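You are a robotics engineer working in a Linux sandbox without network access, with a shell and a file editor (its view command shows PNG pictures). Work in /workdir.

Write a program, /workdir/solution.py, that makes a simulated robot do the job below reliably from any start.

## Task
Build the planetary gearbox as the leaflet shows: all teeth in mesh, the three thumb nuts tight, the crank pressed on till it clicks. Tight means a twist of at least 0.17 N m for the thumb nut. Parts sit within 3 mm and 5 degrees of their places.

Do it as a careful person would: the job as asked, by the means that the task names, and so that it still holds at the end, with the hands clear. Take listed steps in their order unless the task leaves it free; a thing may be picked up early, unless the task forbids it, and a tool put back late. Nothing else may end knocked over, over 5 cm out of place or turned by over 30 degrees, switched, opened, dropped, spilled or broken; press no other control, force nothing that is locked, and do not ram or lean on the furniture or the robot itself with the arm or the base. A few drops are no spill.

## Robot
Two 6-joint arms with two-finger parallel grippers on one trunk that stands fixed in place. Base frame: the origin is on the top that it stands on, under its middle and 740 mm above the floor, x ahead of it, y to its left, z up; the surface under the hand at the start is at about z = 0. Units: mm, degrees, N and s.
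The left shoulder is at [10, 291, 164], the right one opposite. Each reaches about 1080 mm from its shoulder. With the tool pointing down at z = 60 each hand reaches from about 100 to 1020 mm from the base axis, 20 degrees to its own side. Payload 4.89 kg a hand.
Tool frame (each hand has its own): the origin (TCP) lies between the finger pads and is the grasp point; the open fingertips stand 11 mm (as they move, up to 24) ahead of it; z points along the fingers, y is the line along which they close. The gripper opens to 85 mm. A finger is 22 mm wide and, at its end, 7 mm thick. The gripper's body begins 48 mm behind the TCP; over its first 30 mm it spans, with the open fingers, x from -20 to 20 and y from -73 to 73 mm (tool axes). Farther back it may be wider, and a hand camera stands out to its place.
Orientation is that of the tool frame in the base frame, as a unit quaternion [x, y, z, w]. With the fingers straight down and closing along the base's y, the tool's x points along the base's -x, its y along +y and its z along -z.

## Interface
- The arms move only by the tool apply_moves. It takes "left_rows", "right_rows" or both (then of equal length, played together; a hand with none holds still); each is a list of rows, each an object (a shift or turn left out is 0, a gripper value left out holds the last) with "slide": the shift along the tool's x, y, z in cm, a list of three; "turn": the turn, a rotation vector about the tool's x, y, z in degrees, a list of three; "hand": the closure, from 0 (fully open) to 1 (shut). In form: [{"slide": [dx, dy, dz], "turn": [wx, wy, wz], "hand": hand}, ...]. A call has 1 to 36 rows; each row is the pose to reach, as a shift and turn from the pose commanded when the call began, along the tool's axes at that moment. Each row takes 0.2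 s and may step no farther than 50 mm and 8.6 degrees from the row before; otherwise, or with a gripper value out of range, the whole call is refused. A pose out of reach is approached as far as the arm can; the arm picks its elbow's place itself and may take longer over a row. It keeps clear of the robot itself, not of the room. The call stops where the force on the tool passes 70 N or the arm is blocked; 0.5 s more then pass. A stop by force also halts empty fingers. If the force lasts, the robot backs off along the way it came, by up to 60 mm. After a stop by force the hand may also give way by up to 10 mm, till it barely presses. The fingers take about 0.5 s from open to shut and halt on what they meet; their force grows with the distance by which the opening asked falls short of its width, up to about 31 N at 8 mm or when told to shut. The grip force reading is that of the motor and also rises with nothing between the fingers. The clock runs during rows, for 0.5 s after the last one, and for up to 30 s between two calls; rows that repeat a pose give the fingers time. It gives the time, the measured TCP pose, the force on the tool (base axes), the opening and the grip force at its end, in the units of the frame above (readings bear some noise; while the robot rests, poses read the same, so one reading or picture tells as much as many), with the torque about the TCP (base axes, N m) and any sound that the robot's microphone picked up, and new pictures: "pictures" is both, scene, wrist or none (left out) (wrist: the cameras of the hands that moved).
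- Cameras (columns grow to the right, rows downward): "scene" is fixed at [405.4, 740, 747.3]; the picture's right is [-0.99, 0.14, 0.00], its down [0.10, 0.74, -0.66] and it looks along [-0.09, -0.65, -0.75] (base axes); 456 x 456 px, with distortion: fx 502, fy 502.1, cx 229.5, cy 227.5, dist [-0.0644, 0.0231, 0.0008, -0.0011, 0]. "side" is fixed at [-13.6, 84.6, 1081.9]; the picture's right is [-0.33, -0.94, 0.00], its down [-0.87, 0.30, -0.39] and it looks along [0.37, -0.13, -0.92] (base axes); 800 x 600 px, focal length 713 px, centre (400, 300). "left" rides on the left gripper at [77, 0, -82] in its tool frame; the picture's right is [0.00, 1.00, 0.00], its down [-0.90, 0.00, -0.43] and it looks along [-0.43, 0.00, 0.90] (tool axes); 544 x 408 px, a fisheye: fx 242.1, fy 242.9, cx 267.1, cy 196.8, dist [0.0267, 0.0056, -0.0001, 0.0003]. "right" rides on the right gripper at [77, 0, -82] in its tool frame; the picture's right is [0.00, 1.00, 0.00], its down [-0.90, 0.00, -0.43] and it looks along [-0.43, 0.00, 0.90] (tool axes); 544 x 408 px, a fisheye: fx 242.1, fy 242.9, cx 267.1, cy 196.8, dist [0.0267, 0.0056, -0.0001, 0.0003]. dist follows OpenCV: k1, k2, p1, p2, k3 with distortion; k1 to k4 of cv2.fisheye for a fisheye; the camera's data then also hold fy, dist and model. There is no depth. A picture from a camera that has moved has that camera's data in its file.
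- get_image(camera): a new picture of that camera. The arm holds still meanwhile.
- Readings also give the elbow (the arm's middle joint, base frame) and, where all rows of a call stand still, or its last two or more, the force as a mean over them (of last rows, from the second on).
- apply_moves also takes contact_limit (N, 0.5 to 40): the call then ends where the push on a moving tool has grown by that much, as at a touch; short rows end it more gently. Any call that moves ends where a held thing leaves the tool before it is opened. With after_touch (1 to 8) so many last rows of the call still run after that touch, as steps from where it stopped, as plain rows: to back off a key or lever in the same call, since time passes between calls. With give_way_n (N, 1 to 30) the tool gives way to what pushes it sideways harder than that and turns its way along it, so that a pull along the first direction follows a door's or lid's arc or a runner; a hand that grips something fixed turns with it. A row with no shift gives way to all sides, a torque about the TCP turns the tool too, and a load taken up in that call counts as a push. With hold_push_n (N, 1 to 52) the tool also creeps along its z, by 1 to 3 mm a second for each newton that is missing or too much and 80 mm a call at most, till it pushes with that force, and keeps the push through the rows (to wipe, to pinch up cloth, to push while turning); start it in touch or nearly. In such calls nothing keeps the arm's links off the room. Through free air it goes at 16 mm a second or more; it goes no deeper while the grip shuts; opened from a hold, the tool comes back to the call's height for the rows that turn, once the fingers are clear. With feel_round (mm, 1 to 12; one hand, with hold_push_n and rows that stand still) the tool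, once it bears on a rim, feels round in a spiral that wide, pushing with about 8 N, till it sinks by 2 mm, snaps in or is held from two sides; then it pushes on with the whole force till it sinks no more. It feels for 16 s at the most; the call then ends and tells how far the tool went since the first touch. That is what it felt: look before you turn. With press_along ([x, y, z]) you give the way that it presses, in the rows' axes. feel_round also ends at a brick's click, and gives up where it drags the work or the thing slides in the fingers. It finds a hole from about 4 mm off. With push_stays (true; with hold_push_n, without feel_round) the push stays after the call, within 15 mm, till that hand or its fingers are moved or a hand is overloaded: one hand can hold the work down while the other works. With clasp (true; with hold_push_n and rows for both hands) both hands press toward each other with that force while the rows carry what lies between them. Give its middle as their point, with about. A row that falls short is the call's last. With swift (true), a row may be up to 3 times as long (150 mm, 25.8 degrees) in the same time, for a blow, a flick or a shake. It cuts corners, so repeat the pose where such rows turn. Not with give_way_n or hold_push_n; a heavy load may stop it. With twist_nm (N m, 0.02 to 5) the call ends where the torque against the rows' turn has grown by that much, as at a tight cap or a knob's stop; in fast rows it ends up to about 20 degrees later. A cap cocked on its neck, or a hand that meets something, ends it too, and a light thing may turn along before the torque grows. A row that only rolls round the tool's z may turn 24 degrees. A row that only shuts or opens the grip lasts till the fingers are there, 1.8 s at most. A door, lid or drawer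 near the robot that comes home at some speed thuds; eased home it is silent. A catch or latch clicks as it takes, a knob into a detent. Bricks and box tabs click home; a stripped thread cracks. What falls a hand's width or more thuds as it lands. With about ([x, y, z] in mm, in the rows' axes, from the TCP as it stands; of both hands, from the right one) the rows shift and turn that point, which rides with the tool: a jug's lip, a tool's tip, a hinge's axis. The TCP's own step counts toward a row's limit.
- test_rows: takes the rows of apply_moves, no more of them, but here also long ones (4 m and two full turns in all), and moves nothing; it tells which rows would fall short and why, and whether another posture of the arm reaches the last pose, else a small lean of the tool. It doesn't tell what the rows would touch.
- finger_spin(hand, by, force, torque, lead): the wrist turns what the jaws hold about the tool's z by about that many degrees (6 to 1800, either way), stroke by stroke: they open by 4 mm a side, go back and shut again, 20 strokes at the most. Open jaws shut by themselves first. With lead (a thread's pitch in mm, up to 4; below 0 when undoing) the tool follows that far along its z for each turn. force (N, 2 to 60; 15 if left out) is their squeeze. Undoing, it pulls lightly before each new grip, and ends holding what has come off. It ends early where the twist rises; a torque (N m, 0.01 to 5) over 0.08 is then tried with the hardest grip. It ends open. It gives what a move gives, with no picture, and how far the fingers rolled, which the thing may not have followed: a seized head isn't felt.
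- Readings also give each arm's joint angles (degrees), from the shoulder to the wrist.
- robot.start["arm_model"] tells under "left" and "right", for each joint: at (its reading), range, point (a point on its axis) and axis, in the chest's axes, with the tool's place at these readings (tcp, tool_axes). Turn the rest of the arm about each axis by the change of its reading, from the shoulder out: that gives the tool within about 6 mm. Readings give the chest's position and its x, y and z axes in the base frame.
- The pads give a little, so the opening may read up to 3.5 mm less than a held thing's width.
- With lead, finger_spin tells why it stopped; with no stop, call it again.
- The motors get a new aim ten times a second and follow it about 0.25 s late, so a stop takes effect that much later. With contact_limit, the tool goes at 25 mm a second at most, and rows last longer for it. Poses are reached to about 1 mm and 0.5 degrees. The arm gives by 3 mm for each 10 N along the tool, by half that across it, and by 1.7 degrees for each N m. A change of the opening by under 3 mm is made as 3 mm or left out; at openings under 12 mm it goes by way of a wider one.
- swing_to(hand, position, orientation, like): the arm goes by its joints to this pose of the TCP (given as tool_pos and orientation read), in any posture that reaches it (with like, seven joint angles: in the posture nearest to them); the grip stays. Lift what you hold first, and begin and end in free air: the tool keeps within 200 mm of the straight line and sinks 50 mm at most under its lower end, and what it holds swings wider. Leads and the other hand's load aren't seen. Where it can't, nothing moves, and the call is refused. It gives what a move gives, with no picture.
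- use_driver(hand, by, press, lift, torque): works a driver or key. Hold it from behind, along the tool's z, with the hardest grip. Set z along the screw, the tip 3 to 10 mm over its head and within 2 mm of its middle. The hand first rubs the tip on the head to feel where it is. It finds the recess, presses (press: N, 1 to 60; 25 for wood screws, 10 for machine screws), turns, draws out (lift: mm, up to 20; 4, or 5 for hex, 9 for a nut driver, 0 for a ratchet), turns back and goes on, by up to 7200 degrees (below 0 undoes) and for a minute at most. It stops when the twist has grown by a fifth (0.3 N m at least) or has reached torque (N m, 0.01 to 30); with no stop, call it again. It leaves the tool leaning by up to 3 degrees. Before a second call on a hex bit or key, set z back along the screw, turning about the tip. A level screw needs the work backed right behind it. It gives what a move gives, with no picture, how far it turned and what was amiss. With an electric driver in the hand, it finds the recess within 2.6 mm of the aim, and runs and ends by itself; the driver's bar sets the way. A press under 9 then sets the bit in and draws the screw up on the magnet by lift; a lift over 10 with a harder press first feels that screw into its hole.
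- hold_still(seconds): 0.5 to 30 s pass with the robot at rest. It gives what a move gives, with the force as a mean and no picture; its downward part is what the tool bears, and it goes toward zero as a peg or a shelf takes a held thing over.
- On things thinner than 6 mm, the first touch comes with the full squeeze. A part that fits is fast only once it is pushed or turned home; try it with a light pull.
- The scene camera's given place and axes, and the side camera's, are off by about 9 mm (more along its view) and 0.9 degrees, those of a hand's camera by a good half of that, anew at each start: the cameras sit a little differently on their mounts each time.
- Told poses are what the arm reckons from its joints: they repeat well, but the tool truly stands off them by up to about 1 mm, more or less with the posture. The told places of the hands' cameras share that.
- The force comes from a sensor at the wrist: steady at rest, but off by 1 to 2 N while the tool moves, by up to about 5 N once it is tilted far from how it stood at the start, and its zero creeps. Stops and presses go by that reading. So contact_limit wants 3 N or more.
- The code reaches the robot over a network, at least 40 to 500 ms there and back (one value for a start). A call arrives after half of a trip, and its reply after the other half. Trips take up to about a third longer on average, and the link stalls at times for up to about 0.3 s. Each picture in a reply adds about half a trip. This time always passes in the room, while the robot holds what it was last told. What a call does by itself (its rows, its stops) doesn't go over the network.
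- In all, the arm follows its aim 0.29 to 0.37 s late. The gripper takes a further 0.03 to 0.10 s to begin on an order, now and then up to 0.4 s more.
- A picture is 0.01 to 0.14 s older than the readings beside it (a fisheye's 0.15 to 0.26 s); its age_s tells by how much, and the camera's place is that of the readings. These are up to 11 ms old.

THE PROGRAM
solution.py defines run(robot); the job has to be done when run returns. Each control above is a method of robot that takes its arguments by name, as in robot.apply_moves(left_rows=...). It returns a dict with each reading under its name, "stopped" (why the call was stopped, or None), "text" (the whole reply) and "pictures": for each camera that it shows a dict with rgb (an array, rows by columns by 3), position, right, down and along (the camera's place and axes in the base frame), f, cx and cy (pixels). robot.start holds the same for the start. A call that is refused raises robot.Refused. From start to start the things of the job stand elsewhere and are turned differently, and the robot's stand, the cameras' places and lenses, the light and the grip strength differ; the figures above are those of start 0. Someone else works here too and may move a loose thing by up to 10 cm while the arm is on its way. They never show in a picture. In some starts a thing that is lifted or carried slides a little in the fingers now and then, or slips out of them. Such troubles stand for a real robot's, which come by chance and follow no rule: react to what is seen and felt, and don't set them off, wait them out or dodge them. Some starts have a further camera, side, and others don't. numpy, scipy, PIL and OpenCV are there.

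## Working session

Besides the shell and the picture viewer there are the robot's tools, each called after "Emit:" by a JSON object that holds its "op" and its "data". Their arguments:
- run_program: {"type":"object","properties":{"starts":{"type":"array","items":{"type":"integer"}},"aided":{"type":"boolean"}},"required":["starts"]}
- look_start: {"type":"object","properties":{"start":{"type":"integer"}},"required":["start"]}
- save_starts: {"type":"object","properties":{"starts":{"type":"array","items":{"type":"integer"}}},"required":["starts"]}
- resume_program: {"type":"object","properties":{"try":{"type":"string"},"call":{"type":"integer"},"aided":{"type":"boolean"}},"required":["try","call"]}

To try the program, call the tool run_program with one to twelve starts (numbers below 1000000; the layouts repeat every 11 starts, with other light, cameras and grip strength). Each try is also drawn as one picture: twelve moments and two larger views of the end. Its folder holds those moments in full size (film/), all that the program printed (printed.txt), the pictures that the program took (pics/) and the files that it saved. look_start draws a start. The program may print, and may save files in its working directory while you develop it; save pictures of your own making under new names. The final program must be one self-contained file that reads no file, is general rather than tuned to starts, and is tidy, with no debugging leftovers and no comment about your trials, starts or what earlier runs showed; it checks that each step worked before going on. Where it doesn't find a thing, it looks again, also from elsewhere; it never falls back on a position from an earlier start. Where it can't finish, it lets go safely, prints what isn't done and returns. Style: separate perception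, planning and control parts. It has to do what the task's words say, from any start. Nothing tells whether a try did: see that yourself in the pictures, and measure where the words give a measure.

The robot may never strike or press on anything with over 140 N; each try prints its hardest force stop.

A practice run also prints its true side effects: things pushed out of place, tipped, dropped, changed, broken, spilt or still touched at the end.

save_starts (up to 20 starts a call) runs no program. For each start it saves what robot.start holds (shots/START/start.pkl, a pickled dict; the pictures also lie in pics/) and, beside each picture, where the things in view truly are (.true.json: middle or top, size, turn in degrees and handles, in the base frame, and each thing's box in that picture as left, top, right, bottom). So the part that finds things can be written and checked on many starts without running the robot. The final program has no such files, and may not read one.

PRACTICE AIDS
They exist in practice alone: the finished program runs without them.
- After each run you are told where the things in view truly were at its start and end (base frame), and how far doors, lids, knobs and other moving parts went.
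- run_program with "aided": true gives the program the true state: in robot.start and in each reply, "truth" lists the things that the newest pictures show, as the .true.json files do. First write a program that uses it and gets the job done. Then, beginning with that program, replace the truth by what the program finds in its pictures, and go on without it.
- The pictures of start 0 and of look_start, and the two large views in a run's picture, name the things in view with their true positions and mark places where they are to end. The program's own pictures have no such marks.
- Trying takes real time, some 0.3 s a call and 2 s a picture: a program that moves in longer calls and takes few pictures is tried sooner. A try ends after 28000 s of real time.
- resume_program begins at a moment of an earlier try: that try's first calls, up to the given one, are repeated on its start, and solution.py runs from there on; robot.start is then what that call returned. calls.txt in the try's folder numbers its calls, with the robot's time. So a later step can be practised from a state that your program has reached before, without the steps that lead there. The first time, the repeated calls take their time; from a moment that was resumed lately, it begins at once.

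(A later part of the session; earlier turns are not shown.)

```bash
cd /workdir && sed -n 1,520p solution.py
```

```text
"""Builds the planetary gearbox with two arms, using the hand cameras and the wrist force sensors.

Parts of this file, in order: geometry, part models, perception, planning, control, the job.
Units are mm, degrees and N. A pose is a 4 x 4 matrix in the robot's base frame unless stated otherwise.
"""
import copy
import itertools
from collections import Counter, defaultdict
from contextlib import suppress
from dataclasses import dataclass, field
from functools import cache, partial

import cv2
import numpy as np
from scipy import ndimage
from scipy.optimize import least_squares
from scipy.spatial import KDTree
from scipy.spatial.distance import cdist
from scipy.spatial.transform import Rotation

# ======================================================================================================
# Geometry
# ======================================================================================================

HANDS = ('left', 'right')
UP = np.array([0.0, 0.0, 1.0])


def pose(position=(0, 0, 0), turn=(0, 0, 0)):
    """Pose from a position and a rotation vector in degrees."""
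    result = np.eye(4)
    result[:3, :3] = Rotation.from_rotvec(np.array(turn, float), degrees=True).as_matrix()
    result[:3, 3] = position
    return result


def upright(x, y, z=0.0, yaw=0.0):
    return pose((x, y, z), (0, 0, yaw))


def tool_down(position, yaw=0.0, lean=0.0):
    """Tool pose with the fingers down. The camera looks toward `yaw`; `lean` tips the fingers that way."""
    return upright(*position, yaw) @ pose(turn=(0, 180 - lean, 0))


def inverse(frame):
    result = np.eye(4)
    result[:3, :3] = frame[:3, :3].T
    result[:3, 3] = -frame[:3, :3].T @ frame[:3, 3]
    return result


def transform(frame, points):
    return np.asarray(points, float) @ frame[:3, :3].T + frame[:3, 3]


def shifted(frame, shift):
    """The pose moved along the axes of the frame that it is given in."""
    result = frame.copy()
    result[:3, 3] += shift
    return result


def at_height(frame, z):
    return shifted(frame, (0, 0, z - frame[2, 3]))


def levelled(frame, z):
    """The upright pose at this height that has the place and the yaw of the given one."""
    return upright(*frame[:2, 3], z, yaw_of(frame))


def turned_about(frame, point, turn):
    """The pose turned by a rotation vector about a fixed point."""
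    return pose(point, turn) @ pose(-np.asarray(point, float)) @ frame


def turn_of(frame):
    return Rotation.from_matrix(frame[:3, :3]).as_rotvec(degrees=True)


def turn_between(first, second):
    return float(np.linalg.norm(turn_of(first @ inverse(second))))


def continued(turn, before):
    """The same turn as a rotation vector that follows on from the one before, also past half a turn."""
    return min(turn, turn - 360.0 * unit(turn), key=lambda option: np.linalg.norm(option - before))


def bearing(vector):
    return float(np.degrees(np.arctan2(vector[1], vector[0])))


def heading(angle):
    angle = np.radians(angle)
    return np.stack([np.cos(angle), np.sin(angle), np.zeros_like(angle)], -1)


def yaw_of(frame):
    return bearing(frame[:3, 0])


def tool_yaw(tool):
    return bearing(tool[:3, 1]) - 90.0


def tilt_of(frame):
    return float(np.degrees(np.arccos(np.clip(frame[2, 2], -1, 1))))


def wrap(angle, period=360.0):
    return (angle + period / 2) % period - period / 2


def flat_distance(a, b):
    return float(np.hypot(a[0] - b[0], a[1] - b[1]))


def unit(vectors):
    return vectors / np.maximum(np.linalg.norm(vectors, axis=-1, keepdims=True), 1e-9)


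def ramp(values, low, high):
    return np.clip((values - low) / (high - low), 0.0, 1.0)


def box_crossing(origin, directions, low, high):
    """Distances at which rays enter and leave a box; a ray misses where it leaves before it enters."""
    safe = np.where(np.abs(directions) < 1e-9, 1e-9, directions)
    a, b = (low - origin) / safe, (high - origin) / safe
    return np.maximum(np.minimum(a, b).max(-1), 0.0), np.maximum(a, b).min(-1)


def balls_at(points, radius):
    """Balls as rows of x, y, z and radius."""
    points = np.reshape(points, (-1, 3))
    return np.c_[points, np.full(len(points), float(radius))]


def beads(frame, start, end, radius):
    """Balls along a line given in a frame."""
    count = int(np.linalg.norm(np.subtract(end, start)) / (0.7 * radius)) + 2
    return balls_at(transform(frame, np.linspace(start, end, count)), radius)


# ======================================================================================================
# Part models
# ======================================================================================================

def circle(radius, centre=(0, 0), count=48):
    return radius * heading(np.arange(count) * 360.0 / count)[:, :2] + np.asarray(centre)[:2]


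def bar(length, start_radius, end_radius, angle=0.0):
    """Outline of a round-ended arm that runs from the origin toward `angle`."""
    taper = np.degrees(np.arcsin((start_radius - end_radius) / length))
    nose = end_radius * heading(np.linspace(taper - 90, 90 - taper, 24)) + (length, 0, 0)
    tail = start_radius * heading(np.linspace(90 - taper, 270 + taper, 24))
    return transform(upright(0, 0, 0, angle), np.vstack([nose, tail]))[:, :2]


def toothed(count, flank):
    """Outline with `count` teeth, one along x; `flank` lists (radius, half width) from root to tip."""
    radius, half_width = np.array(flank, float).T
    angle = np.degrees(np.arcsin(half_width / radius))
    angles = np.concatenate([-angle, angle[::-1]]) + 360.0 / count * np.arange(count)[:, None]
    return (np.concatenate([radius, radius[::-1]])[None, :, None] * heading(angles))[..., :2].reshape(-1, 2)


def square(half_side, angle=0.0):
    return half_side * np.sqrt(2) * heading(angle + 45.0 + 90.0 * np.arange(4))[:, :2]


class Solid:
    """Upright prisms (outline, bottom, top) less holes, kept as two height maps and as points on their edges."""
    CELL = 0.2

    def __init__(self, prisms, holes=(), spacing=1.0):
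        edges = [self._edges(*prism, spacing) for prism in [*prisms, *holes]]
        self.points, self.along, self.corners, self.on_top = (np.concatenate(part) for part in zip(*edges))
        self.low, self.high = self.points.min(0) - (1, 1, 0), self.points.max(0) + (1, 1, 0)
        self.tops = self._map([(outline, top) for outline, _, top in sorted(prisms, key=lambda prism: prism[2])]
                              + [(outline, -1) for outline, _, _ in holes])
        self.bottoms = self._map([prism[:2] for prism in sorted(prisms, key=lambda prism: -prism[1])])
        self.skin = self._skin(spacing)
        self.sparse = self.skin[np.unique(self.skin // 2.5, axis=0, return_index=True)[1]]
        self.middle = self.skin.mean(0)
        self.radius = np.linalg.norm(self.sparse - self.middle, axis=1).max()
        rows, columns = np.nonzero(self.tops > 0)
        tops, bottoms = self.tops[rows, columns], self.bottoms[rows, columns]
        self.mass_centre = np.average(np.c_[self.low[:2] + np.c_[columns, rows] * self.CELL, (tops + bottoms) / 2],
                                      axis=0, weights=tops - bottoms)

    def mass_heights(self, ups):
        """Height of the centre of mass over the table, for each of the solid's directions that may point up."""
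        offsets = self.mass_centre - self.points[::2]
        return np.array([(offsets @ up).max() for up in ups])

    def _map(self, layers):
        """A map with each layer (outline, height) painted over the ones before."""
        heights = np.full(np.ceil((self.high - self.low)[1::-1] / self.CELL).astype(int) + 1, -1, np.float32)
        for outline, height in layers:
            cells = np.round((outline - self.low[:2]) / self.CELL * 16).astype(np.int32)
            cv2.fillPoly(heights, [cells], float(height), shift=4)
        return heights

    @staticmethod
    def _edges(outline, bottom, top, spacing):
        """Points on both rims and on the upright lines, their directions, the sides that meet at each upright
        line, and which points lie on the top rim."""
        sides = np.roll(outline, -1, 0) - outline
        counts = np.maximum(np.round(np.linalg.norm(sides, axis=1) / spacing), 1).astype(int)
        index = np.repeat(np.arange(len(outline)), counts)
        share = np.concatenate([(np.arange(count) + 0.5) / count for count in counts])
        rim = outline[index] + share[:, None] * sides[index]
        levels = np.linspace(bottom, top, 2 * max(1, int((top - bottom) / spacing / 1.5)) + 1)[1::2]
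        walls = np.c_[np.repeat(outline, len(levels), 0), np.tile(levels, len(outline))]
        points = np.vstack([np.c_[rim, np.full(len(rim), z)] for z in (top, bottom)] + [walls])
        along = np.vstack([np.c_[unit(sides[index]), np.zeros(len(rim))]] * 2 + [np.tile(UP, (len(walls), 1))])
        corners = np.vstack([np.zeros((2 * len(rim), 4)),
                             np.repeat(np.c_[sides, np.roll(sides, 1, 0)], len(levels), 0)])
        return points, along, corners, np.arange(len(points)) < len(rim)

    def _skin(self, spacing):
        """Points all over the surface."""
        stride = round(spacing / self.CELL)
        levels = np.linspace(self.low[2] + 0.01, self.high[2] - 0.01, int((self.high - self.low)[2] / spacing) + 2)
        filled = (self.bottoms[::stride, ::stride, None] < levels) & (levels < self.tops[::stride, ::stride, None])
        row, column, level = np.nonzero(filled & ~ndimage.binary_erosion(filled))
        return np.c_[self.low[:2] + np.c_[column, row] * stride * self.CELL, levels[level]]

    def hit(self, origin, directions):
        """Distance along each ray to the solid, infinite where the ray misses it."""
        near, far = box_crossing(origin, directions, self.low, self.high)
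        result = np.full(len(directions), np.inf)
        candidates = np.flatnonzero(near < far)
        for first in range(0, len(candidates), 2000):
            crossing = candidates[first:first + 2000]
            span = (far - near)[crossing, None]
            steps = np.linspace(0.002, 0.998, int(np.clip(span.max() / 0.5, 8, 120)))
            depth = (near[crossing, None] + span * steps).astype(np.float32)
            x, y, z = (np.float32(origin[k]) + depth * directions[crossing, k, None].astype(np.float32)
                       for k in range(3))
            rows = np.clip(((y - self.low[1]) / self.CELL + 0.5).astype(int), 0, self.tops.shape[0] - 1)
            columns = np.clip(((x - self.low[0]) / self.CELL + 0.5).astype(int), 0, self.tops.shape[1] - 1)
            inside = (self.bottoms[rows, columns] < z) & (z < self.tops[rows, columns])
            found = inside.any(1)
            result[crossing[found]] = depth[found, inside[found].argmax(1)]
        return result


@dataclass(eq=False)
class Kind:
    """A sort of part. Its frame has the origin under its bore and z up, as it sits in the gearbox."""
    name: str
    count: int
    colour: object          # a hue in degrees, or 'dark', 'black', 'white' or 'steel'
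    solid: Solid
    period: float           # turn about z after which it looks the same; 0 for a round part
    area: tuple             # least and greatest area that it covers in a picture, in square mm
    creases: bool = False   # whether the rims of its top faces stand out against its own walls
    reversible: bool = False
    bore: float = 0.0       # radius of a bore that is too narrow for light to get in


@dataclass(eq=False)
class Thing:
    kind: Kind
    pose: np.ndarray
    mounted: bool = False
    fast: bool = False      # whether a nut is tight or the crank has clicked
    doubtful: bool = False  # whether it may lie in another way than its pose says

    @property
    def centre(self):
        return transform(self.pose, self.kind.solid.middle)

    @property
    def points(self):
        return transform(self.pose, self.kind.solid.sparse)

    @property
    def standing(self):
        """Whether it stands upright on the table."""
        return tilt_of(self.pose) < 1.0 and self.pose[2, 3] < 1.0


def on_table(kind, frame):
    """The pose raised or lowered till the part touches the table."""
    return shifted(frame, (0.3 - transform(frame, kind.solid.points)[:, 2].min()) * UP)


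@cache
def fallen_poses(kind):
    """The ways other than upright in which a part can lie on the table: its centre of mass is lowest in them."""
    spins, tips = np.meshgrid(np.arange(0.0, max(kind.period, 1), 3.0), np.arange(45.0, 180.1, 3.0), indexing='ij')
    turns = Rotation.from_euler('zx', np.c_[spins.ravel(), tips.ravel()], degrees=True)
    ups = turns.inv().apply(UP)
    heights = kind.solid.mass_heights(ups).reshape(spins.shape)
    least_near = ndimage.minimum_filter(heights, 7, mode=('wrap', 'nearest'))
    stable = (heights <= least_near) & (heights < 32.0) & (tips > 45.0)
    stable[:, -1] = np.all(heights[:, -1] < heights[:, -2])
    ways = []
    for index in sorted(np.flatnonzero(stable), key=lambda index: heights.flat[index]):
        if all(ups[index] @ way[2, :3] < 0.97 for way in ways) and not (kind.reversible and ups[index, 2] < -0.9):
            ways.append(on_table(kind, pose(turn=turns[index].as_rotvec(degrees=True))))
    return ways


def equivalents(kind, frame):
    """The poses in which a part looks the same as in this one."""
    return [frame @ upright(0, 0, 0, turn) for turn in np.arange(0.0, 360.0, kind.period or 15.0)]


STUD_CIRCLE = 69.5
STUD_ANGLES = (90.0, 210.0, 330.0)
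PIN_CIRCLE = 36.0
PIN_ANGLES = (30.0, 150.0, 270.0)
STUD_PLACES = STUD_CIRCLE * heading(np.array(STUD_ANGLES))
PIN_PLACES = PIN_CIRCLE * heading(np.array(PIN_ANGLES))
TOOTH_PITCH, RING_PITCH = 30.0, 10.0      # the turn from tooth to tooth, of the small gears and of the ring
CRANK_HUB = 11.4            # height of the crank's hub
SQUARE_FOOT = 40.5          # height at which the sun's shaft becomes square
SQUARE_HALF_SIDE = 5.0
GEAR_OUTLINE = toothed(12, [(14.8, 2.25), (17.0, 2.25), (19.0, 1.6), (20.4, 0.7)])

BASE = Kind('base', 1, 'dark', Solid([(circle(81.8, count=120), 4.0, 8.8)], spacing=2.0), 0, (14000, 30000))
STUDS = Kind('studs', 1, 'steel', Solid([(circle(3.0, place, 24), 34.0, 57.5) for place in STUD_PLACES]), 120, (0, 0))
RING = Kind('ring gear', 1, 180.0, Solid(
    [(circle(63.1, count=120), 0.3, 19.8)] + [(bar(STUD_CIRCLE, 8.7, 8.7, angle), 0.3, 19.8) for angle in STUD_ANGLES],
    [(toothed(36, [(52.4, 3.5), (54.9, 2.35), (57.4, 1.0)]), 0.3, 19.8)]
    + [(circle(3.6, place, 20), 0.3, 19.8) for place in STUD_PLACES]),
    120, (2200, 11000), creases=True, reversible=True)
CARRIER = Kind('planet carrier', 1, 265.0, Solid(
    [(circle(17.2), 0.3, 7.8)] + [(bar(PIN_CIRCLE, 9.9, 9.9, angle), 0.3, 7.8) for angle in PIN_ANGLES]
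    + [(circle(4.85, place, 24), 7.8, 27.0) for place in PIN_PLACES]), 120, (1200, 4500))
PLANET = Kind('planet gear', 3, 20.0, Solid([(GEAR_OUTLINE, 0.4, 11.5), (circle(9.95), 11.5, 23.5)]), 30, (500, 1900))
SUN = Kind('sun gear', 1, 51.0, Solid(
    [(GEAR_OUTLINE, 0.4, 11.4), (circle(8.9), 11.4, SQUARE_FOOT),
     (square(SQUARE_HALF_SIDE, 45.0), SQUARE_FOOT, 50.7)]), 90, (650, 2400))
SPACER = Kind('spacer', 3, 'black', Solid([(circle(7.4), 0.4, 14.4)], spacing=0.8), 0, (90, 400), reversible=True)
BRIDGE = Kind('bearing bridge', 1, 'white', Solid(
    [(circle(19.0), 0.3, 4.8), (circle(15.5), 4.8, 13.7)]
    + [(bar(STUD_CIRCLE, 8.7, 8.7, angle), 0.3, 4.8) for angle in STUD_ANGLES],
    [(circle(9.4), 0.3, 13.7)] + [(circle(3.6, place, 20), 0.3, 4.8) for place in STUD_PLACES]),
    120, (2000, 6000), creases=True)
NUT = Kind('thumb nut', 3, 42.0, Solid([(circle(7.0), 0.2, 3.1), (circle(11.65), 3.1, 12.8)], spacing=0.8),
           0, (220, 700), bore=3.0)
CRANK = Kind('crank', 1, 0.0, Solid(
    [(bar(37.8, 11.8, 7.85), 0.5, 11.4), (circle(6.85, (37.8, 0), 24), 11.4, 35.2)],
    [(square(5.55, 45.0), 0.5, 11.4)]), 360, (500, 1900))
LOOSE_KINDS = (RING, BRIDGE, CARRIER, SUN, PLANET, CRANK, NUT, SPACER)

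# The leaflet leans back from its lower edge. Its frame: origin in the middle of that edge, x toward its back.
LEAFLET_WIDTH, LEAFLET_DEPTH, LEAFLET_HEIGHT, LEAFLET_FOOT = 420.0, 134.0, 265.0, 193.0


def fingertip_reach(opening):
    """How far the fingertips stand ahead of the TCP; the fingers swing forward as they close."""
    return 11.0 + np.sqrt(57.15 ** 2 - (opening / 2 - 4.9) ** 2) - 43.0 - (85.0 - opening) / 85.0 * 0.9


def gripper_boxes(opening):
    """The fingertips, the finger links and the body as boxes (low corner, high corner) in the tool frame."""
    half, tip = opening / 2, fingertip_reach(opening)
    finger = [((-11.0, half, tip - 38.0), (11.0, half + 7.5, tip)),
              ((-14.0, half, tip - 56.0), (14.0, half + 21.0, tip - 36.0)),
              ((-20.0, half / 2, -78.0), (20.0, max(half + 31.0, 62.0), tip - 52.0))]
    mirrored = [((low[0], -high[1], low[2]), (high[0], -low[1], high[2])) for low, high in finger]
    body = [((-20.0, -44.0, -78.0), (20.0, 44.0, -48.0)), ((-38.0, -62.0, -140.0), (38.0, 62.0, -72.0))]
    return np.array(finger + mirrored + body)


# ======================================================================================================
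# Perception
# ======================================================================================================

@dataclass
class Mount:
    """How a hand camera sits on its tool."""
    told: np.ndarray                                                    # in the tool's frame, as the robot tells it
    offset: np.ndarray = field(default_factory=lambda: np.zeros(3))     # of told camera places from told tool places
    correction: np.ndarray = field(default_factory=lambda: np.eye(4))   # from the told camera to the true one


def camera_pose(picture):
    result = pose(picture['position'])
    axes = np.stack([picture['right'], picture['down'], picture['along']], 1)
    result[:3, :3] = Rotation.from_matrix(axes).as_matrix()
    return result


def pixel_grid(low, high, step=1):
    return np.stack(np.meshgrid(np.arange(low[0], high[0], step), np.arange(low[1], high[1], step)), -1)


def sample(image, pixels):
    """Interpolated values of an image at pixels of any shape (..., 2)."""
    flat = np.asarray(pixels, np.float32).reshape(-1, 2)
    padded = np.resize(flat, (len(flat) // 256 + 1, 256, 2))
    values = cv2.remap(image, padded, None, cv2.INTER_LINEAR, borderMode=cv2.BORDER_CONSTANT)
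    return values.reshape(-1, *image.shape[2:])[:len(flat)].reshape(*pixels.shape[:-1], *image.shape[2:])


class View:
    """One picture of a hand's fisheye camera, scaled so that the bare table is white with a brightness of 1."""

    def __init__(self, picture, mount, reading, opening, screens):
        self.mount, self.opening = mount, opening
        self.reading = reading      # the tool pose last read
        self.screens = screens      # balls that stand for the robot's links
        self.stated = camera_pose(picture)
        self.focal = np.array([picture['f'], picture.get('fy', picture['f'])])
        self.middle = np.array([picture['cx'], picture['cy']])
        self.distortion = np.array(picture['dist'], float)[:4]
        rgb = np.asarray(picture['rgb'], np.float32)
        self.free = self._free_pixels(rgb)
        self.image = rgb / self._table_colour(rgb[self.free > 0][::7])
        self.hue, self.saturation, self.value = cv2.split(
            cv2.cvtColor(cv2.GaussianBlur(self.image, (0, 0), 0.7), cv2.COLOR_RGB2HSV))
        self.depth = np.broadcast_to(np.inf, self.free.shape)       # distance to the known things in the picture
        self.explained = 0.0                                        # how much each pixel looks like such a thing
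        self._likeness, self._evidence = {}, {}

    @property
    def told(self):
        return shifted(self.stated, -self.mount.offset)

    @property
    def tool(self):
        return self.told @ inverse(self.mount.told)

    @property
    def camera(self):
        return self.told @ self.mount.correction

    @property
    def eye(self):
        return self.camera[:3, 3]

    def from_tool(self):
        """The same picture with the tool's frame in place of the base frame."""
        view = copy.copy(self)
        view.stated = shifted(self.mount.told, self.mount.offset)
        return view

    def knowing(self, things, balls):
        """The same picture, told which things are in it and which balls are in the way."""
        view = copy.copy(self)
        view.free, view._evidence = self.free.copy(), {}
        layers = [self.rendered(thing) for thing in things]
        view.depth = np.min(layers, 0)
        for thing, layer in zip(things, layers):
            shown = cv2.dilate((np.isfinite(layer) & (layer == view.depth)).astype(np.float32), np.ones((5, 5)))
            view.explained = np.maximum(view.explained, shown * self.likeness(thing.kind.colour))
        for ball in np.vstack([balls, self.screens]):
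            centre = np.round(self.project(ball[:3])).astype(int).tolist()
            cv2.circle(view.free, centre, int(ball[3] * self.pixels_per_mm(ball[:3])), 0.0, -1)
        return view

    def rendered(self, thing):
        """Map of the distance to the thing, infinite beside it."""
        result = np.full_like(self.free, np.inf)
        outline = self.project(thing.points)
        low, high = np.clip([outline.min(0) - 5, outline.max(0) + 6], 0, result.shape[::-1]).astype(int)
        pixels = pixel_grid(low, high).reshape(-1, 2)
        result[pixels[:, 1], pixels[:, 0]] = depths(thing, self, pixels)
        return result

    def _free_pixels(self, rgb):
        """Mask of the pixels that lie inside the lens's circle and do not show the gripper."""
        height, width = rgb.shape[:2]
        pixels = pixel_grid((0, 0), (width, height), 2) + 0.5
        to_tool = inverse(self.tool)
        rays = (self.rays(pixels) @ to_tool[:3, :3].T).reshape(-1, 3).astype(np.float32)
        free = np.linalg.norm((pixels - self.middle) / self.focal, axis=-1).ravel() < 1.1
        for low, high in gripper_boxes(self.opening):
            near, far = box_crossing(transform(to_tool, self.eye).astype(np.float32), rays, low - 0.7, high + 0.7)
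            free &= near >= far
        mask = cv2.resize(free.reshape(pixels.shape[:2]).astype(np.float32), (width, height),
                          interpolation=cv2.INTER_NEAREST)
        return cv2.erode(mask, np.ones((3, 3)), borderValue=0)

    @staticmethod
    def _table_colour(colours):
        value = colours.max(1)
        grey = (value - colours.min(1) < 0.27 * value) & (value > 0.6 * np.percentile(value, 85))
        return np.median(colours[grey] if grey.sum() > 50 else colours, 0) + 1.0

    def _bend(self, angle):
        return 1.0 + np.polyval([*self.distortion[::-1], 0.0], angle * angle)

    def lens(self, points):
        """Pixels of points given in the camera's frame."""
        off_axis = np.hypot(points[..., 0], points[..., 1]) + 1e-9
        angle = np.arctan2(off_axis, points[..., 2])
        return self.middle + self.focal * points[..., :2] * (angle * self._bend(angle) / off_axis)[..., None]

    def project(self, points):
        return self.lens(transform(inverse(self.camera), points))

    def rays(self, pixels):
        bent = (pixels - self.middle) / self.focal
        size = np.linalg.norm(bent, axis=-1) + 1e-9
        angle = size
        for _ in range(4):
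            angle = size / self._bend(angle)
        local = np.concatenate([bent * (np.sin(angle) / size)[..., None], np.cos(angle)[..., None]], -1)
        return local @ self.camera[:3, :3].T

    def on_level(self, pixels, z):
        """Where the rays through these pixels meet a level plane."""
        rays = self.rays(np.asarray(pixels, float))
        return self.eye + rays * ((z - self.eye[2]) / np.minimum(rays[..., 2], -1e-3))[..., None]

    def sees(self, points):
        return sample(self.free, self.project(points)) > 0.99

    def pixels_per_mm(self, point):
```

```bash
cd /workdir && sed -n 521,1000p solution.py
```

```text
        return self.focal[0] / np.linalg.norm(point - self.eye)

    def likeness(self, colour):
        """Map of how much each pixel looks like a part of this colour, from 0 to 1."""
        if colour not in self._likeness:
            if len(self._likeness) >= 3:        # to save memory
                self._likeness.clear()
            self._likeness[colour] = self._compute_likeness(colour).astype(np.float32)
        return self._likeness[colour]

    def evidence(self, colour):
        """Map of how much each pixel speaks for (up to 1) or against (down to -1) an unknown part of this colour."""
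        if colour not in self._evidence:
            likeness, other = self.likeness(colour), np.maximum(self.likeness('table'), self.explained)
            against = (1.0 - likeness) * np.maximum(other, 0.3)
            self._evidence[colour] = (likeness * (1.0 - self.explained) - against) * self.free
        return self._evidence[colour]

    def _compute_likeness(self, colour):
        vivid = ramp(self.saturation, 0.2, 0.42) * ramp(self.saturation * self.value, 0.04, 0.1)
        if colour == 'table':
            return ramp(self.saturation, 0.3, 0.2) * ramp(self.value, 0.4, 0.55)
        if colour == 'paper':
            return ramp(self.saturation, 0.3, 0.2) * ramp(self.value, 0.9, 1.4)
        if colour == 'dark':
            return ramp(self.value, 0.62, 0.4) * (1 - ramp(self.saturation * self.value, 0.14, 0.24))
        if colour == 'black':
            grey = 1 - ramp(self.saturation * self.value, 0.1, 0.18)
            return ramp(self.value / self._background(), 0.75, 0.5) * grey
        if colour == 'white':
            return ramp(self.value / self._background(), 1.06, 1.18) * (1 - vivid)
        if colour == 'steel':
            smooth = cv2.medianBlur(np.clip(self.image * 140, 0, 255).astype(np.uint8), 35) / 140.0
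            return ramp(np.linalg.norm(self.image - smooth, axis=2), 0.05, 0.25)
        return vivid * ramp(np.abs(wrap(self.hue - colour)), 17.0, 9.0)

    def _background(self):
        """Brightness of the table round each pixel."""
        table_like = (self.free > 0) & (self.saturation < 0.2) & (self.value > 0.5)
        small = (np.where(table_like, np.minimum(self.value, 1.8), 1.0)[::4, ::4] * 140).astype(np.uint8)
        return cv2.resize(cv2.medianBlur(small, 27), self.value.shape[::-1]).astype(np.float32) / 140.0

    def edge_feature(self, colour, crease):
        """Map that is higher on the inner side of a part's edge than on the outer side."""
        if colour in ('dark', 'black'):
            return 1.0 / (self.value + 0.1)
        if colour == 'white':
            return (self.value * (1.0 - self.saturation) + 0.05) ** 2
        return (self.likeness(colour) * self.value if crease else self.likeness(colour)) + 0.2


# ---- Fitting a model's edges to pictures -------------------------------------------------------------

@dataclass
class Edges:
    """Points on a model (in its frame) with the pixels where the picture shows them."""
    view: View
    points: np.ndarray
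    pixels: np.ndarray
    normals: np.ndarray
    sought: int

    def misfit(self, model_to_camera):
        return ((self.view.lens(transform(model_to_camera, self.points)) - self.pixels) * self.normals).sum(1)


@dataclass
class Fit:
    pose: np.ndarray
    support: float      # share of the model's visible edge points that lie on an edge of the picture
    count: int          # number of those points


def depths(thing, view, pixels):
    to_thing = inverse(thing.pose)
    return thing.kind.solid.hit(transform(to_thing, view.eye), view.rays(pixels) @ to_thing[:3, :3].T)


def visible_edges(thing, view, others, with_creases):
    """The model's edge points that the view should show: points, pixels, outward normals, crease or outline."""
    solid = thing.kind.solid
    eye = transform(inverse(thing.pose), view.eye)
    to_eye, sides = eye[:2] - solid.points[:, :2], solid.corners
    facing = [sides[:, k] * to_eye[:, 1] - sides[:, k + 1] * to_eye[:, 0] for k in (0, 2)]
    index = np.flatnonzero(facing[0] * facing[1] <= 0)
    pixels = view.project(transform(thing.pose, solid.points[index]))
    tangents = view.project(transform(thing.pose, solid.points[index] + 0.2 * solid.along[index])) - pixels
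    distance = np.linalg.norm(solid.points[index] - eye, axis=1)
    normals = unit(tangents)[:, ::-1] * (1, -1)
    keep = np.linalg.norm(tangents, axis=1) > 0.06 * view.focal[0] / distance
    keep &= np.minimum(sample(view.free, pixels + 2 * normals), sample(view.free, pixels - 2 * normals)) > 0.99
    index, pixels, normals, distance = index[keep], pixels[keep], normals[keep], distance[keep]

    ahead, behind = (depths(thing, view, pixels + side * normals) for side in (0.7, -0.7))
    outline = np.isfinite(ahead) != np.isfinite(behind)
    outward = np.where(np.isfinite(ahead), -1.0, 1.0)
    crease = np.zeros(len(index), bool)
    if with_creases:
        to_local = thing.pose[:3, :3]
        sunk = [solid.points[index, 2] - eye[2] - np.minimum(depths(thing, view, pixels + side * normals), 1e4)
                * (view.rays(pixels + side * normals) @ to_local)[:, 2] for side in (2.0, -2.0)]
        level = [np.abs(drop) < 0.55 for drop in sunk]
        crease = solid.on_top[index] & ~outline & ((level[0] & (sunk[1] > 0.7)) | (level[1] & (sunk[0] > 0.7)))
        outward = np.where(crease, np.where(level[0], -1.0, 1.0), outward)
    keep = outline | crease
    index, pixels, distance, crease = index[keep], pixels[keep], distance[keep], crease[keep]
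    normals = (normals * outward[:, None])[keep]

    keep = np.isfinite(depths(thing, view, pixels - 2.5 * normals))
    keep &= crease | np.isinf(depths(thing, view, pixels + 3.0 * normals))
    for other in others:
        for side in (-2.5, 2.5):
            depth = depths(other, view, pixels + side * normals)
            keep &= np.isinf(depth) if other.kind.colour == thing.kind.colour else depth > distance - 1.0
    return solid.points[index[keep]], pixels[keep], normals[keep], crease[keep]


def find_edges(thing, view, reach, others=()):
    """Searches across each of the model's edges, `reach` pixels either way, for that edge in the picture."""
    points, pixels, normals, crease = visible_edges(thing, view, others, thing.kind.creases and reach <= 4)
    if not len(points):
        return Edges(view, points, pixels, normals, 0)
    offsets = np.arange(-reach - 2.5, reach + 2.51, 0.5)
    lines = pixels[:, None] + offsets[None, :, None] * normals[:, None]
    colours = sample(view.image, lines)
    slope = ndimage.gaussian_filter1d(np.linalg.norm(colours[:, 2:] - colours[:, :-2], axis=2), 1.0, axis=1)[:, 3:-3]
    feature = sample(view.edge_feature(thing.kind.colour, False), lines)
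    if crease.any():
        feature[crease] = sample(view.edge_feature(thing.kind.colour, True), lines[crease])
    drop = (1.0 - feature[:, 8:] / np.maximum(feature[:, :-8], 1e-3))[:, 1:-1]
    free = sample(view.free, lines)
    offsets = offsets[5:-5]
    before, here, after = slope[:, :-2], slope[:, 1:-1], slope[:, 2:]
    usable = (here >= before) & (here > after) & (drop > 0.15) & (np.minimum(free[:, 9:-1], free[:, 1:-9]) > 0.5)
    score = usable * drop * np.sqrt(here) * (1.0 - 0.3 * (offsets / reach) ** 2)
    best = np.arange(len(points)), score.argmax(1)
    peak = offsets[best[1]] + 0.25 * (before - after)[best] / np.minimum((before - 2 * here + after)[best], -1e-6)
    found = score[best] > 0
    return Edges(view, points[found], (pixels + peak[:, None] * normals)[found], normals[found], len(points))


def nudged(frame, change, pivot):
    """The pose shifted by change[:3] and turned by change[3:6] about the point `pivot` of its own frame."""
    return shifted(turned_about(frame, transform(frame, pivot), change[3:6]), change[:3])


def refine(kinds, start, views, spread, others=(), reaches=(6, 3, 2, 2), expected=None):
    """Fits the pose shared by rigidly joined models. `spread` tells how far the three shifts and three turns may
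    plausibly lie from the expected pose."""
    expected = start if expected is None else expected
    pivot = kinds[0].solid.middle * UP
    change = np.zeros(7)
    change[:3] = transform(start, pivot) - transform(expected, pivot)
    change[3:6] = turn_of(start @ inverse(expected))
    spread = np.array([*spread, 0.3])       # the last unknown is how far blur moves all edges outward
    found = []

    def misfits(values):
        placed = nudged(expected, values, pivot)
        return [edges.misfit(to_camera @ placed) + values[6] for edges, to_camera in found]

    def residuals(values, softness):
        weighted = [np.sign(misfit) * np.sqrt(np.log1p((misfit / softness) ** 2)) * softness
                    / (0.8 * np.sqrt(max(len(misfit), 150) / 150)) for misfit in misfits(values)]
        return np.concatenate(weighted + [values / spread])

    for reach in reaches:
        placed = nudged(expected, change, pivot)
        found = [(find_edges(Thing(kind, placed), view, reach, others), inverse(view.camera))
                 for view in views for kind in kinds]
        change = change + least_squares(lambda step: residuals(change + step, 0.3 * reach), np.zeros(7),
                                        x_scale=np.minimum(spread, 1), max_nfev=10).x
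    count = sum(int((np.abs(misfit) < 1.0).sum()) for misfit in misfits(change))
    return Fit(nudged(expected, change, pivot), count / max(1, sum(edges.sought for edges, _ in found)), count)


def align(mount, views):
    """Splits the step from the tool's told place to the camera's into a part that turns with the tool and one that
    does not; the views have to be turned in different ways."""
    turns = np.vstack([np.c_[view.reading[:3, :3], np.eye(3)] for view in views] + [0.2 * np.eye(6)[3:]])
    steps = np.concatenate([(view.stated - view.reading)[:3, 3] for view in views] + [np.zeros(3)])
    mount.told[:3, 3], mount.offset = np.linalg.lstsq(turns, steps, rcond=None)[0].reshape(2, 3)


def calibrate(mount, views, plate):
    """Finds the mount's correction from views of the base plate. Returns the plate's fit."""
    values = np.zeros(8)
    spread = np.array([8.0, 8.0, 15.0, 1.0, 1.0, 1.0, 50.0, 50.0])
    found = []

    def misfits(guess):
        correction, placed = pose(guess[:3], guess[3:6]), shifted(plate, (*guess[6:], 0))
        return np.concatenate([edges.misfit(inverse(edges.view.told @ correction) @ placed) for edges in found])

    for reach in (36, 18, 8, 4, 2, 2):
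        found = [find_edges(Thing(BASE, shifted(plate, (*values[6:], 0))), view, reach) for view in views]
        values = values + least_squares(lambda step: np.r_[misfits(values + step), (values + step) / spread],
                                        np.zeros(8), loss='soft_l1', f_scale=0.1 * reach, max_nfev=20).x
        mount.correction = pose(values[:3], values[3:6])
    count = int((np.abs(misfits(values)) < 1.0).sum())
    return Fit(shifted(plate, (*values[6:], 0)), count / max(1, sum(edges.sought for edges in found)), count)


# ---- Finding a part's pose without a close guess ----------------------------------------------------

def match_silhouette(kind, guess, view, radius):
    """Slides the model's silhouette up to `radius` mm over the part's colour. Returns the score and the pose."""
    points, centre = transform(guess, kind.solid.skin), Thing(kind, guess).centre
    scale = view.pixels_per_mm(centre)
    pixels = np.round(view.project(points)).astype(int)
    margin = int(radius * scale) + 2
    low, high = pixels.min(0) - 3, pixels.max(0) + 4
    if (high - low).max() > 900 or not view.sees(points[::20]).any():
        return 0.0, guess
    columns, rows = np.clip(pixels, 0, np.subtract(view.depth.shape[::-1], 1)).T
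    pixels = pixels[np.linalg.norm(points - view.eye, axis=1) < view.depth[rows, columns] + 3.0] - low
    shape = np.zeros((high - low)[::-1], np.float32)
    shape[pixels[:, 1], pixels[:, 0]] = 1.0
    shape = cv2.morphologyEx(shape, cv2.MORPH_CLOSE, np.ones((int(1.5 * scale) + 2,) * 2), borderValue=0)
    size = (high - low + 2 * margin).tolist()
    window = cv2.warpAffine(view.evidence(kind.colour), np.c_[np.eye(2), margin - low], size)
    _, score, _, corner = cv2.minMaxLoc(cv2.matchTemplate(window, shape, cv2.TM_CCORR))
    moved = view.on_level(view.project(centre) + np.array(corner) - margin, centre[2])
    return score / scale ** 2, shifted(guess, moved - centre)


def match_views(kind, guess, views, radius):
    """Matches the silhouette in each view. Returns the score and the pose where the lines of sight meet."""
    centre, total = Thing(kind, guess).centre, 0.0
    stiffness, pull = np.eye(3), np.zeros(3)
    for view in views:
        score, placed = match_silhouette(kind, guess, view, radius)
        shift = (placed - guess)[:3, 3]
        ray = unit(centre + shift - view.eye)
        across = max(score, 0.0) * (np.eye(3) - np.outer(ray, ray))
        stiffness, pull, total = stiffness + across, pull + across @ shift, total + score
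    return total, shifted(guess, np.linalg.solve(stiffness, pull))


def agreement(thing, views):
    """How much the pixels that would show the thing speak for it."""
    total = 0.0
    for view in views:
        depth = view.rendered(thing)
        rows, columns = np.nonzero(depth < view.depth + 3.0)
        hits = transform(inverse(thing.pose), view.eye + view.rays(np.c_[columns, rows]) * depth[rows, columns, None])
        weights = np.where(np.hypot(hits[:, 0], hits[:, 1]) < thing.kind.bore, -3.0, 1.0)
        total += weights @ view.evidence(thing.kind.colour)[rows, columns] / view.pixels_per_mm(thing.centre) ** 2
    return total


def fit_lying(kind, guess, views, shift, turn, others):
    """Fit of a part that keeps its height and tilt. The pictures may disagree a little about the height."""
    fit = refine([kind], guess, views, (shift, shift, 0.8, 0.01, 0.01, turn), others)
    doubt = 0.03 * max(0.0, (fit.pose[2, 3] - guess[2, 3]) ** 2 - 1.0)
    return Fit(at_height(fit.pose, guess[2, 3]), fit.support - doubt, fit.count)


def lying_fits(kind, way, near, views, radius, others):
    """Fits of a part that lies in a given way within `radius` of a point; the first view is the best."""
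    period = kind.period if abs(way[2, 2]) > 0.99 else 360
    matches = []
    for yaw in np.arange(0, max(period, 1), 5.0 if period < 360 else 10.0):
        guess = upright(0, 0, 0, yaw) @ way
        guess = shifted(guess, (np.asarray(near) - Thing(kind, guess).centre) * (1, 1, 0))
        matches.append(match_silhouette(kind, guess, views[0], radius))
    matches.sort(key=lambda match: -match[0])
    return [Fit(matches[0][1], 0.0, 0)] + [
        fit_lying(kind, match_silhouette(kind, guess, views[0], 4.0)[1], views, 20.0, 20.0, others)
        for score, guess in matches[:3] if score > max(0.3 * kind.area[0], 0.8 * matches[0][0])]


def locate(kind, near, views, radius=25.0, others=()):
    """Best fit of a part that lies on the table as such parts are laid out: upright, or the crank on its side."""
    ways = [np.eye(4)] + (fallen_poses(kind)[:2] if kind is CRANK else [])
    return max((fit for way in ways for fit in lying_fits(kind, way, near, views, radius, others)),
               key=lambda fit: fit.support)


def locate_again(part, view, others):
    """Fit of a part that should lie about as its pose says."""
    fits = [] if part.standing else [fit_lying(part.kind, part.pose, [view], 3.0, 5.0, others)]
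    if part.standing or part.kind is CRANK:
        fits.append(locate(part.kind, part.centre, [view], 15.0, others))
    return max(fits, key=lambda fit: fit.support)


def orientations(kind):
    """Turns that lie about 20 degrees apart and cover all the ways in which the part may point."""
    for tip in np.arange(0.0, 101.0 if kind.reversible else 181.0, 20.0):
        for yaw in np.linspace(0.0, 360.0, int(17.5 * np.sin(np.radians(tip))) + 1, endpoint=False):
            for spin in np.arange(0.0, max(kind.period, 1), 20.0):
                yield upright(0, 0, 0, yaw) @ pose(turn=(tip, 0, 0)) @ upright(0, 0, 0, spin)


def leaning_fits(kind, near, views, others):
    """Fits of a part that may be turned in any way, as when it has fallen on other things."""
    guesses = [pose(near) @ turn @ pose(-kind.solid.middle) for turn in orientations(kind)]
    matches = sorted((match_views(kind, guess, views, 8.0 + kind.solid.radius / 4) for guess in guesses),
                     key=lambda match: -match[0])
    unlike = []
    for _, guess in matches:
        if len(unlike) < 7 and sum(guess[:3, 2] @ other[:3, 2] > 0.9 for other in unlike) < 2:
            unlike.append(guess)
    for guess in unlike:
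        for step in (8.0, 8.0, 4.0, 4.0, 2.0):
            turns = step * np.vstack([np.zeros(3), guess[:3, :3].T, -guess[:3, :3].T])
            turned = [turned_about(guess, Thing(kind, guess).centre, turn) for turn in turns]
            guess = max((match_views(kind, option, views, 4.0) for option in turned), key=lambda match: match[0])[1]
        fit = refine([kind], guess, views, (4, 4, 4, 8, 8, 8), others, (4, 3, 2, 2))
        if kind.period == 0:
            fit.pose = fit.pose @ upright(0, 0, 0, bearing(fit.pose[2, :2]) - 90.0)
        yield fit


def locate_anywhere(kind, near, views, others):
    """Best fit of a part that may lie in any way, on the table or on the other things; the views know of those.
    None if no such part is there."""
    fits = [fit for way in [np.eye(4), *fallen_poses(kind)]
            for fit in lying_fits(kind, way, near, views, 18.0 + 0.7 * kind.solid.radius, others)]
    lying, surfaces = len(fits), KDTree(np.vstack([thing.points for thing in others]))
    if surfaces.query(near)[0] < kind.solid.radius + 10.0:
        for fit in leaning_fits(kind, near, views, others):
            points = Thing(kind, fit.pose).points
            if surfaces.query(points)[0].min() < 4.0 and points[:, 2].min() > -2.0:
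                fits.append(fit)
    scores = np.array([agreement(Thing(kind, fit.pose), views) for fit in fits])
    merits = scores / max(scores.max(), 1.0) + [0.5 * fit.support for fit in fits]
    merits[:lying] += 0.06
    best = merits.argmax()
    return fits[best] if fits[best].support > 0.4 and scores[best] > 0.5 * kind.area[0] else None


def strange_spots(kind, views, points):
    """Those of the points at which most speaks for an unknown part of this kind, the likeliest first."""
    votes = []
    for view in views:
        blur, signs = 0.5 * kind.solid.radius * view.focal[0] / view.eye[2], np.maximum(view.evidence(kind.colour), 0.0)
        within, around = (cv2.GaussianBlur(signs, (0, 0), size) for size in (blur, 4.0 * blur))
        votes.append(sample(within * ramp(around, 0.35, 0.15), view.project(points)))       # no wide areas
    votes = np.sqrt(np.sort(votes, 0)[-3:]).mean(0)
    for _ in range(3):
        best = votes.argmax()
        if votes[best] > 0.2:
            yield points[best]
        votes[np.linalg.norm(points - points[best], axis=1) < 20.0 + kind.solid.radius] = 0.0


def locate_in_hand(kind, start, view, others):
    """Fit, in the tool's frame, of a held part. It can slide along the pads and swing between them."""
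    others = [Thing(other.kind, inverse(view.tool) @ other.pose) for other in others]
    reaches = (4, 3, 2) if kind.colour == 'black' else (10, 5, 3, 2)       # the fingers are black too
    return refine([kind], start, [view.from_tool()], (3, 0.7, 3, 0.7, 5, 1.5), others, reaches)


def seen_apart(kind, first, second, view):
    """How far apart two poses of a held part lie across the line of sight; along it, one picture tells little."""
    view, points = view.from_tool(), [Thing(kind, frame).points for frame in (first, second)]
    pixels = np.linalg.norm(view.project(points[0]) - view.project(points[1]), axis=1).mean()
    return pixels / view.pixels_per_mm(points[0].mean(0))


def best_turn(things, centre, views):
    """The turn about an upright axis, of a third of a circle at most, that best lays the things on their colours."""
    def overlap(turn):
        frame = turned_about(np.eye(4), centre, turn * UP)
        return sum(sample(view.likeness(thing.kind.colour) * view.free,
                          view.project(transform(frame, thing.points))).sum() for thing in things for view in views)

    return max(np.arange(-60.0, 60.0, 1.5), key=overlap)


def borne_out(thing, view, others):
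    """The points on a thing's edges at which the view shows an edge."""
    edges = find_edges(thing, view, 3, others)
    return transform(thing.pose, edges.points[np.abs(edges.misfit(inverse(view.camera) @ thing.pose)) < 1.3])


def shaft_faces(sun, eye, rays):
    """Numbers the faces that the rays meet at the end of the sun's shaft: three of the square, the shoulder under it,
    the gap round that, and the bridge."""
    to_square = inverse(sun @ upright(0, 0, SQUARE_FOOT, 45.0))
    eye, rays = transform(to_square, eye), rays @ to_square[:3, :3].T
    corner = np.array([SQUARE_HALF_SIDE, SQUARE_HALF_SIDE, SUN.solid.high[2] - SQUARE_FOOT])
    near, far = box_crossing(eye, rays, corner * (-1, -1, 0), corner)
    on_square = (np.abs(eye + near[:, None] * rays) - corner).argmax(1)
    radii = np.linalg.norm(eye - eye[2] / rays[:, 2:] * rays, axis=1)
    return np.where(near < far, on_square, 3 + np.digitize(radii, (8.3, 9.9)))


def locate_square(sun, views):
    """The sun's teeth look the same after a turn by one tooth. Its true turn is the one at which the faces at the end
    of its shaft part the pictures into the evenest patches."""
    def unevenness(faces, colours):
        means = np.array([np.bincount(faces, channel) for channel in colours.T]) / np.maximum(np.bincount(faces), 1)
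        return np.log(((colours - means.T[faces]) ** 2).sum())

    middle, turns = transform(sun, (SQUARE_FOOT + 5.5) * UP), np.arange(-45.0, 45.0, 3.0)
    disc, shifts = (pixel_grid((-size,) * 2, (size + 0.1,) * 2, 0.5).reshape(-1, 2) for size in (9.0, 1.0))
    costs = 0.005 * np.abs(wrap(turns, TOOTH_PITCH))
    for view in views:
        pixels = view.project(middle) + disc[np.linalg.norm(disc, axis=1) < 9.0] * view.pixels_per_mm(middle)
        rays, colours = view.rays(pixels), sample(view.image, pixels)
        costs += [min(unevenness(shaft_faces(sun @ upright(*shift, 0, turn), view.eye, rays), colours)
                      for shift in shifts) for turn in turns]
    return sun @ upright(0, 0, 0, turns[costs.argmin()])


def locate_studs(plate, views, others=()):
    """The base's pose, given where its plate is: tries every turn and fits the best one."""
    turns = np.arange(-60.0, 60.0, 1.0)
    axis = (STUD_PLACES[:, None] + np.linspace(40.0, 56.0, 6)[:, None] * UP).reshape(-1, 3)
    points = np.array([transform(plate @ upright(0, 0, 0, turn), axis) for turn in turns])
    score = sum(sample(view.likeness('steel') * view.free, view.project(points)).sum(1) for view in views)
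    best = turns[ndimage.gaussian_filter1d(score, 1.0, mode='wrap').argmax()]
    return refine([BASE, STUDS], plate @ upright(0, 0, 0, best), views, (5, 5, 0.8, 0.01, 0.01, 5), others, (4, 3, 2))


# ---- Searching the table -----------------------------------------------------------------------------

@dataclass
class Sighting:
    place: np.ndarray
    weight: float
    view: View


def in_sight(eye, point, balls):
    """Whether the line from the eye to the point passes clear of all the balls."""
    ray = np.asarray(point) - eye
    share = np.clip((balls[:, :3] - eye) @ ray / (ray @ ray), 0.0, 1.0)
    return bool(np.all(np.linalg.norm(eye + share[:, None] * ray - balls[:, :3], axis=1) > balls[:, 3]))


def sightings(kind, view):
    """Patches of the part's colour and size that have bare table round them."""
    mask = ((view.likeness(kind.colour) > 0.5) & (view.free > 0)).astype(np.uint8)
    mask = cv2.morphologyEx(mask, cv2.MORPH_CLOSE, np.ones((3, 3)))
    _, labels, stats, centres = cv2.connectedComponentsWithStats(mask)
    for label in np.flatnonzero(stats[1:, cv2.CC_STAT_AREA] > 15) + 1:
        place = view.on_level(centres[label], kind.solid.middle[2])
        scale = view.pixels_per_mm(place)
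        steepness = unit(view.eye - place)[2]
        area = stats[label, cv2.CC_STAT_AREA] / scale ** 2
        if steepness < 0.55 or not kind.area[0] * steepness < area < kind.area[1]:
            continue
        distance = cv2.distanceTransform((labels != label).astype(np.uint8), cv2.DIST_L2, 3)
        margin = (distance > 2.5) & (distance < 4.5 + 5.0 * scale)
        bare = (view.likeness('table') * view.free)[margin].mean()
        darkness = np.median(view.value[labels == label]) / max(np.median(view.value[margin]), 0.1)
        if bare > 0.6 and (kind.colour != 'black' or darkness < 0.6) and in_sight(view.eye, place, view.screens):
            weight = view.likeness(kind.colour)[labels == label].mean() * bare ** 2 * scale * steepness
            yield Sighting(place, weight * min(1.0, area / (1.5 * kind.area[0])), view)


def grouped(found, radius=30.0):
    """Sightings of the same place, with the best sighting and the best group first."""
    groups = []
    for sighting in sorted(found, key=lambda sighting: -sighting.weight):
        group = next((group for group in groups if flat_distance(group[0].place, sighting.place) < radius), None)
        if group is None:
            groups.append([sighting])
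        else:
            group.append(sighting)
    return sorted(groups, key=lambda group: -sum(sighting.weight for sighting in group))


def leaflet_points(across, up):
    """Points on the leaflet's face in its own frame; `up` runs from 0 at its lower edge to 1 at its top."""
    across, up = np.broadcast_arrays(across, up)
    return np.stack([up * LEAFLET_DEPTH, across, up * LEAFLET_HEIGHT], -1)


def locate_leaflet(views):
    """The pose at which the leaflet's lower and side edges best part paper from what is round it."""
    cell, ups = 4.0, np.array([0.0, 0.12, 0.24, 0.36, 0.48])
    xs, ys = np.arange(200.0, 1000.0, cell), np.arange(-700.0, 700.0, cell)
    maps = []
    for up in ups:
        points = np.stack(np.broadcast_arrays(xs[:, None], ys, up * LEAFLET_HEIGHT), -1)
```

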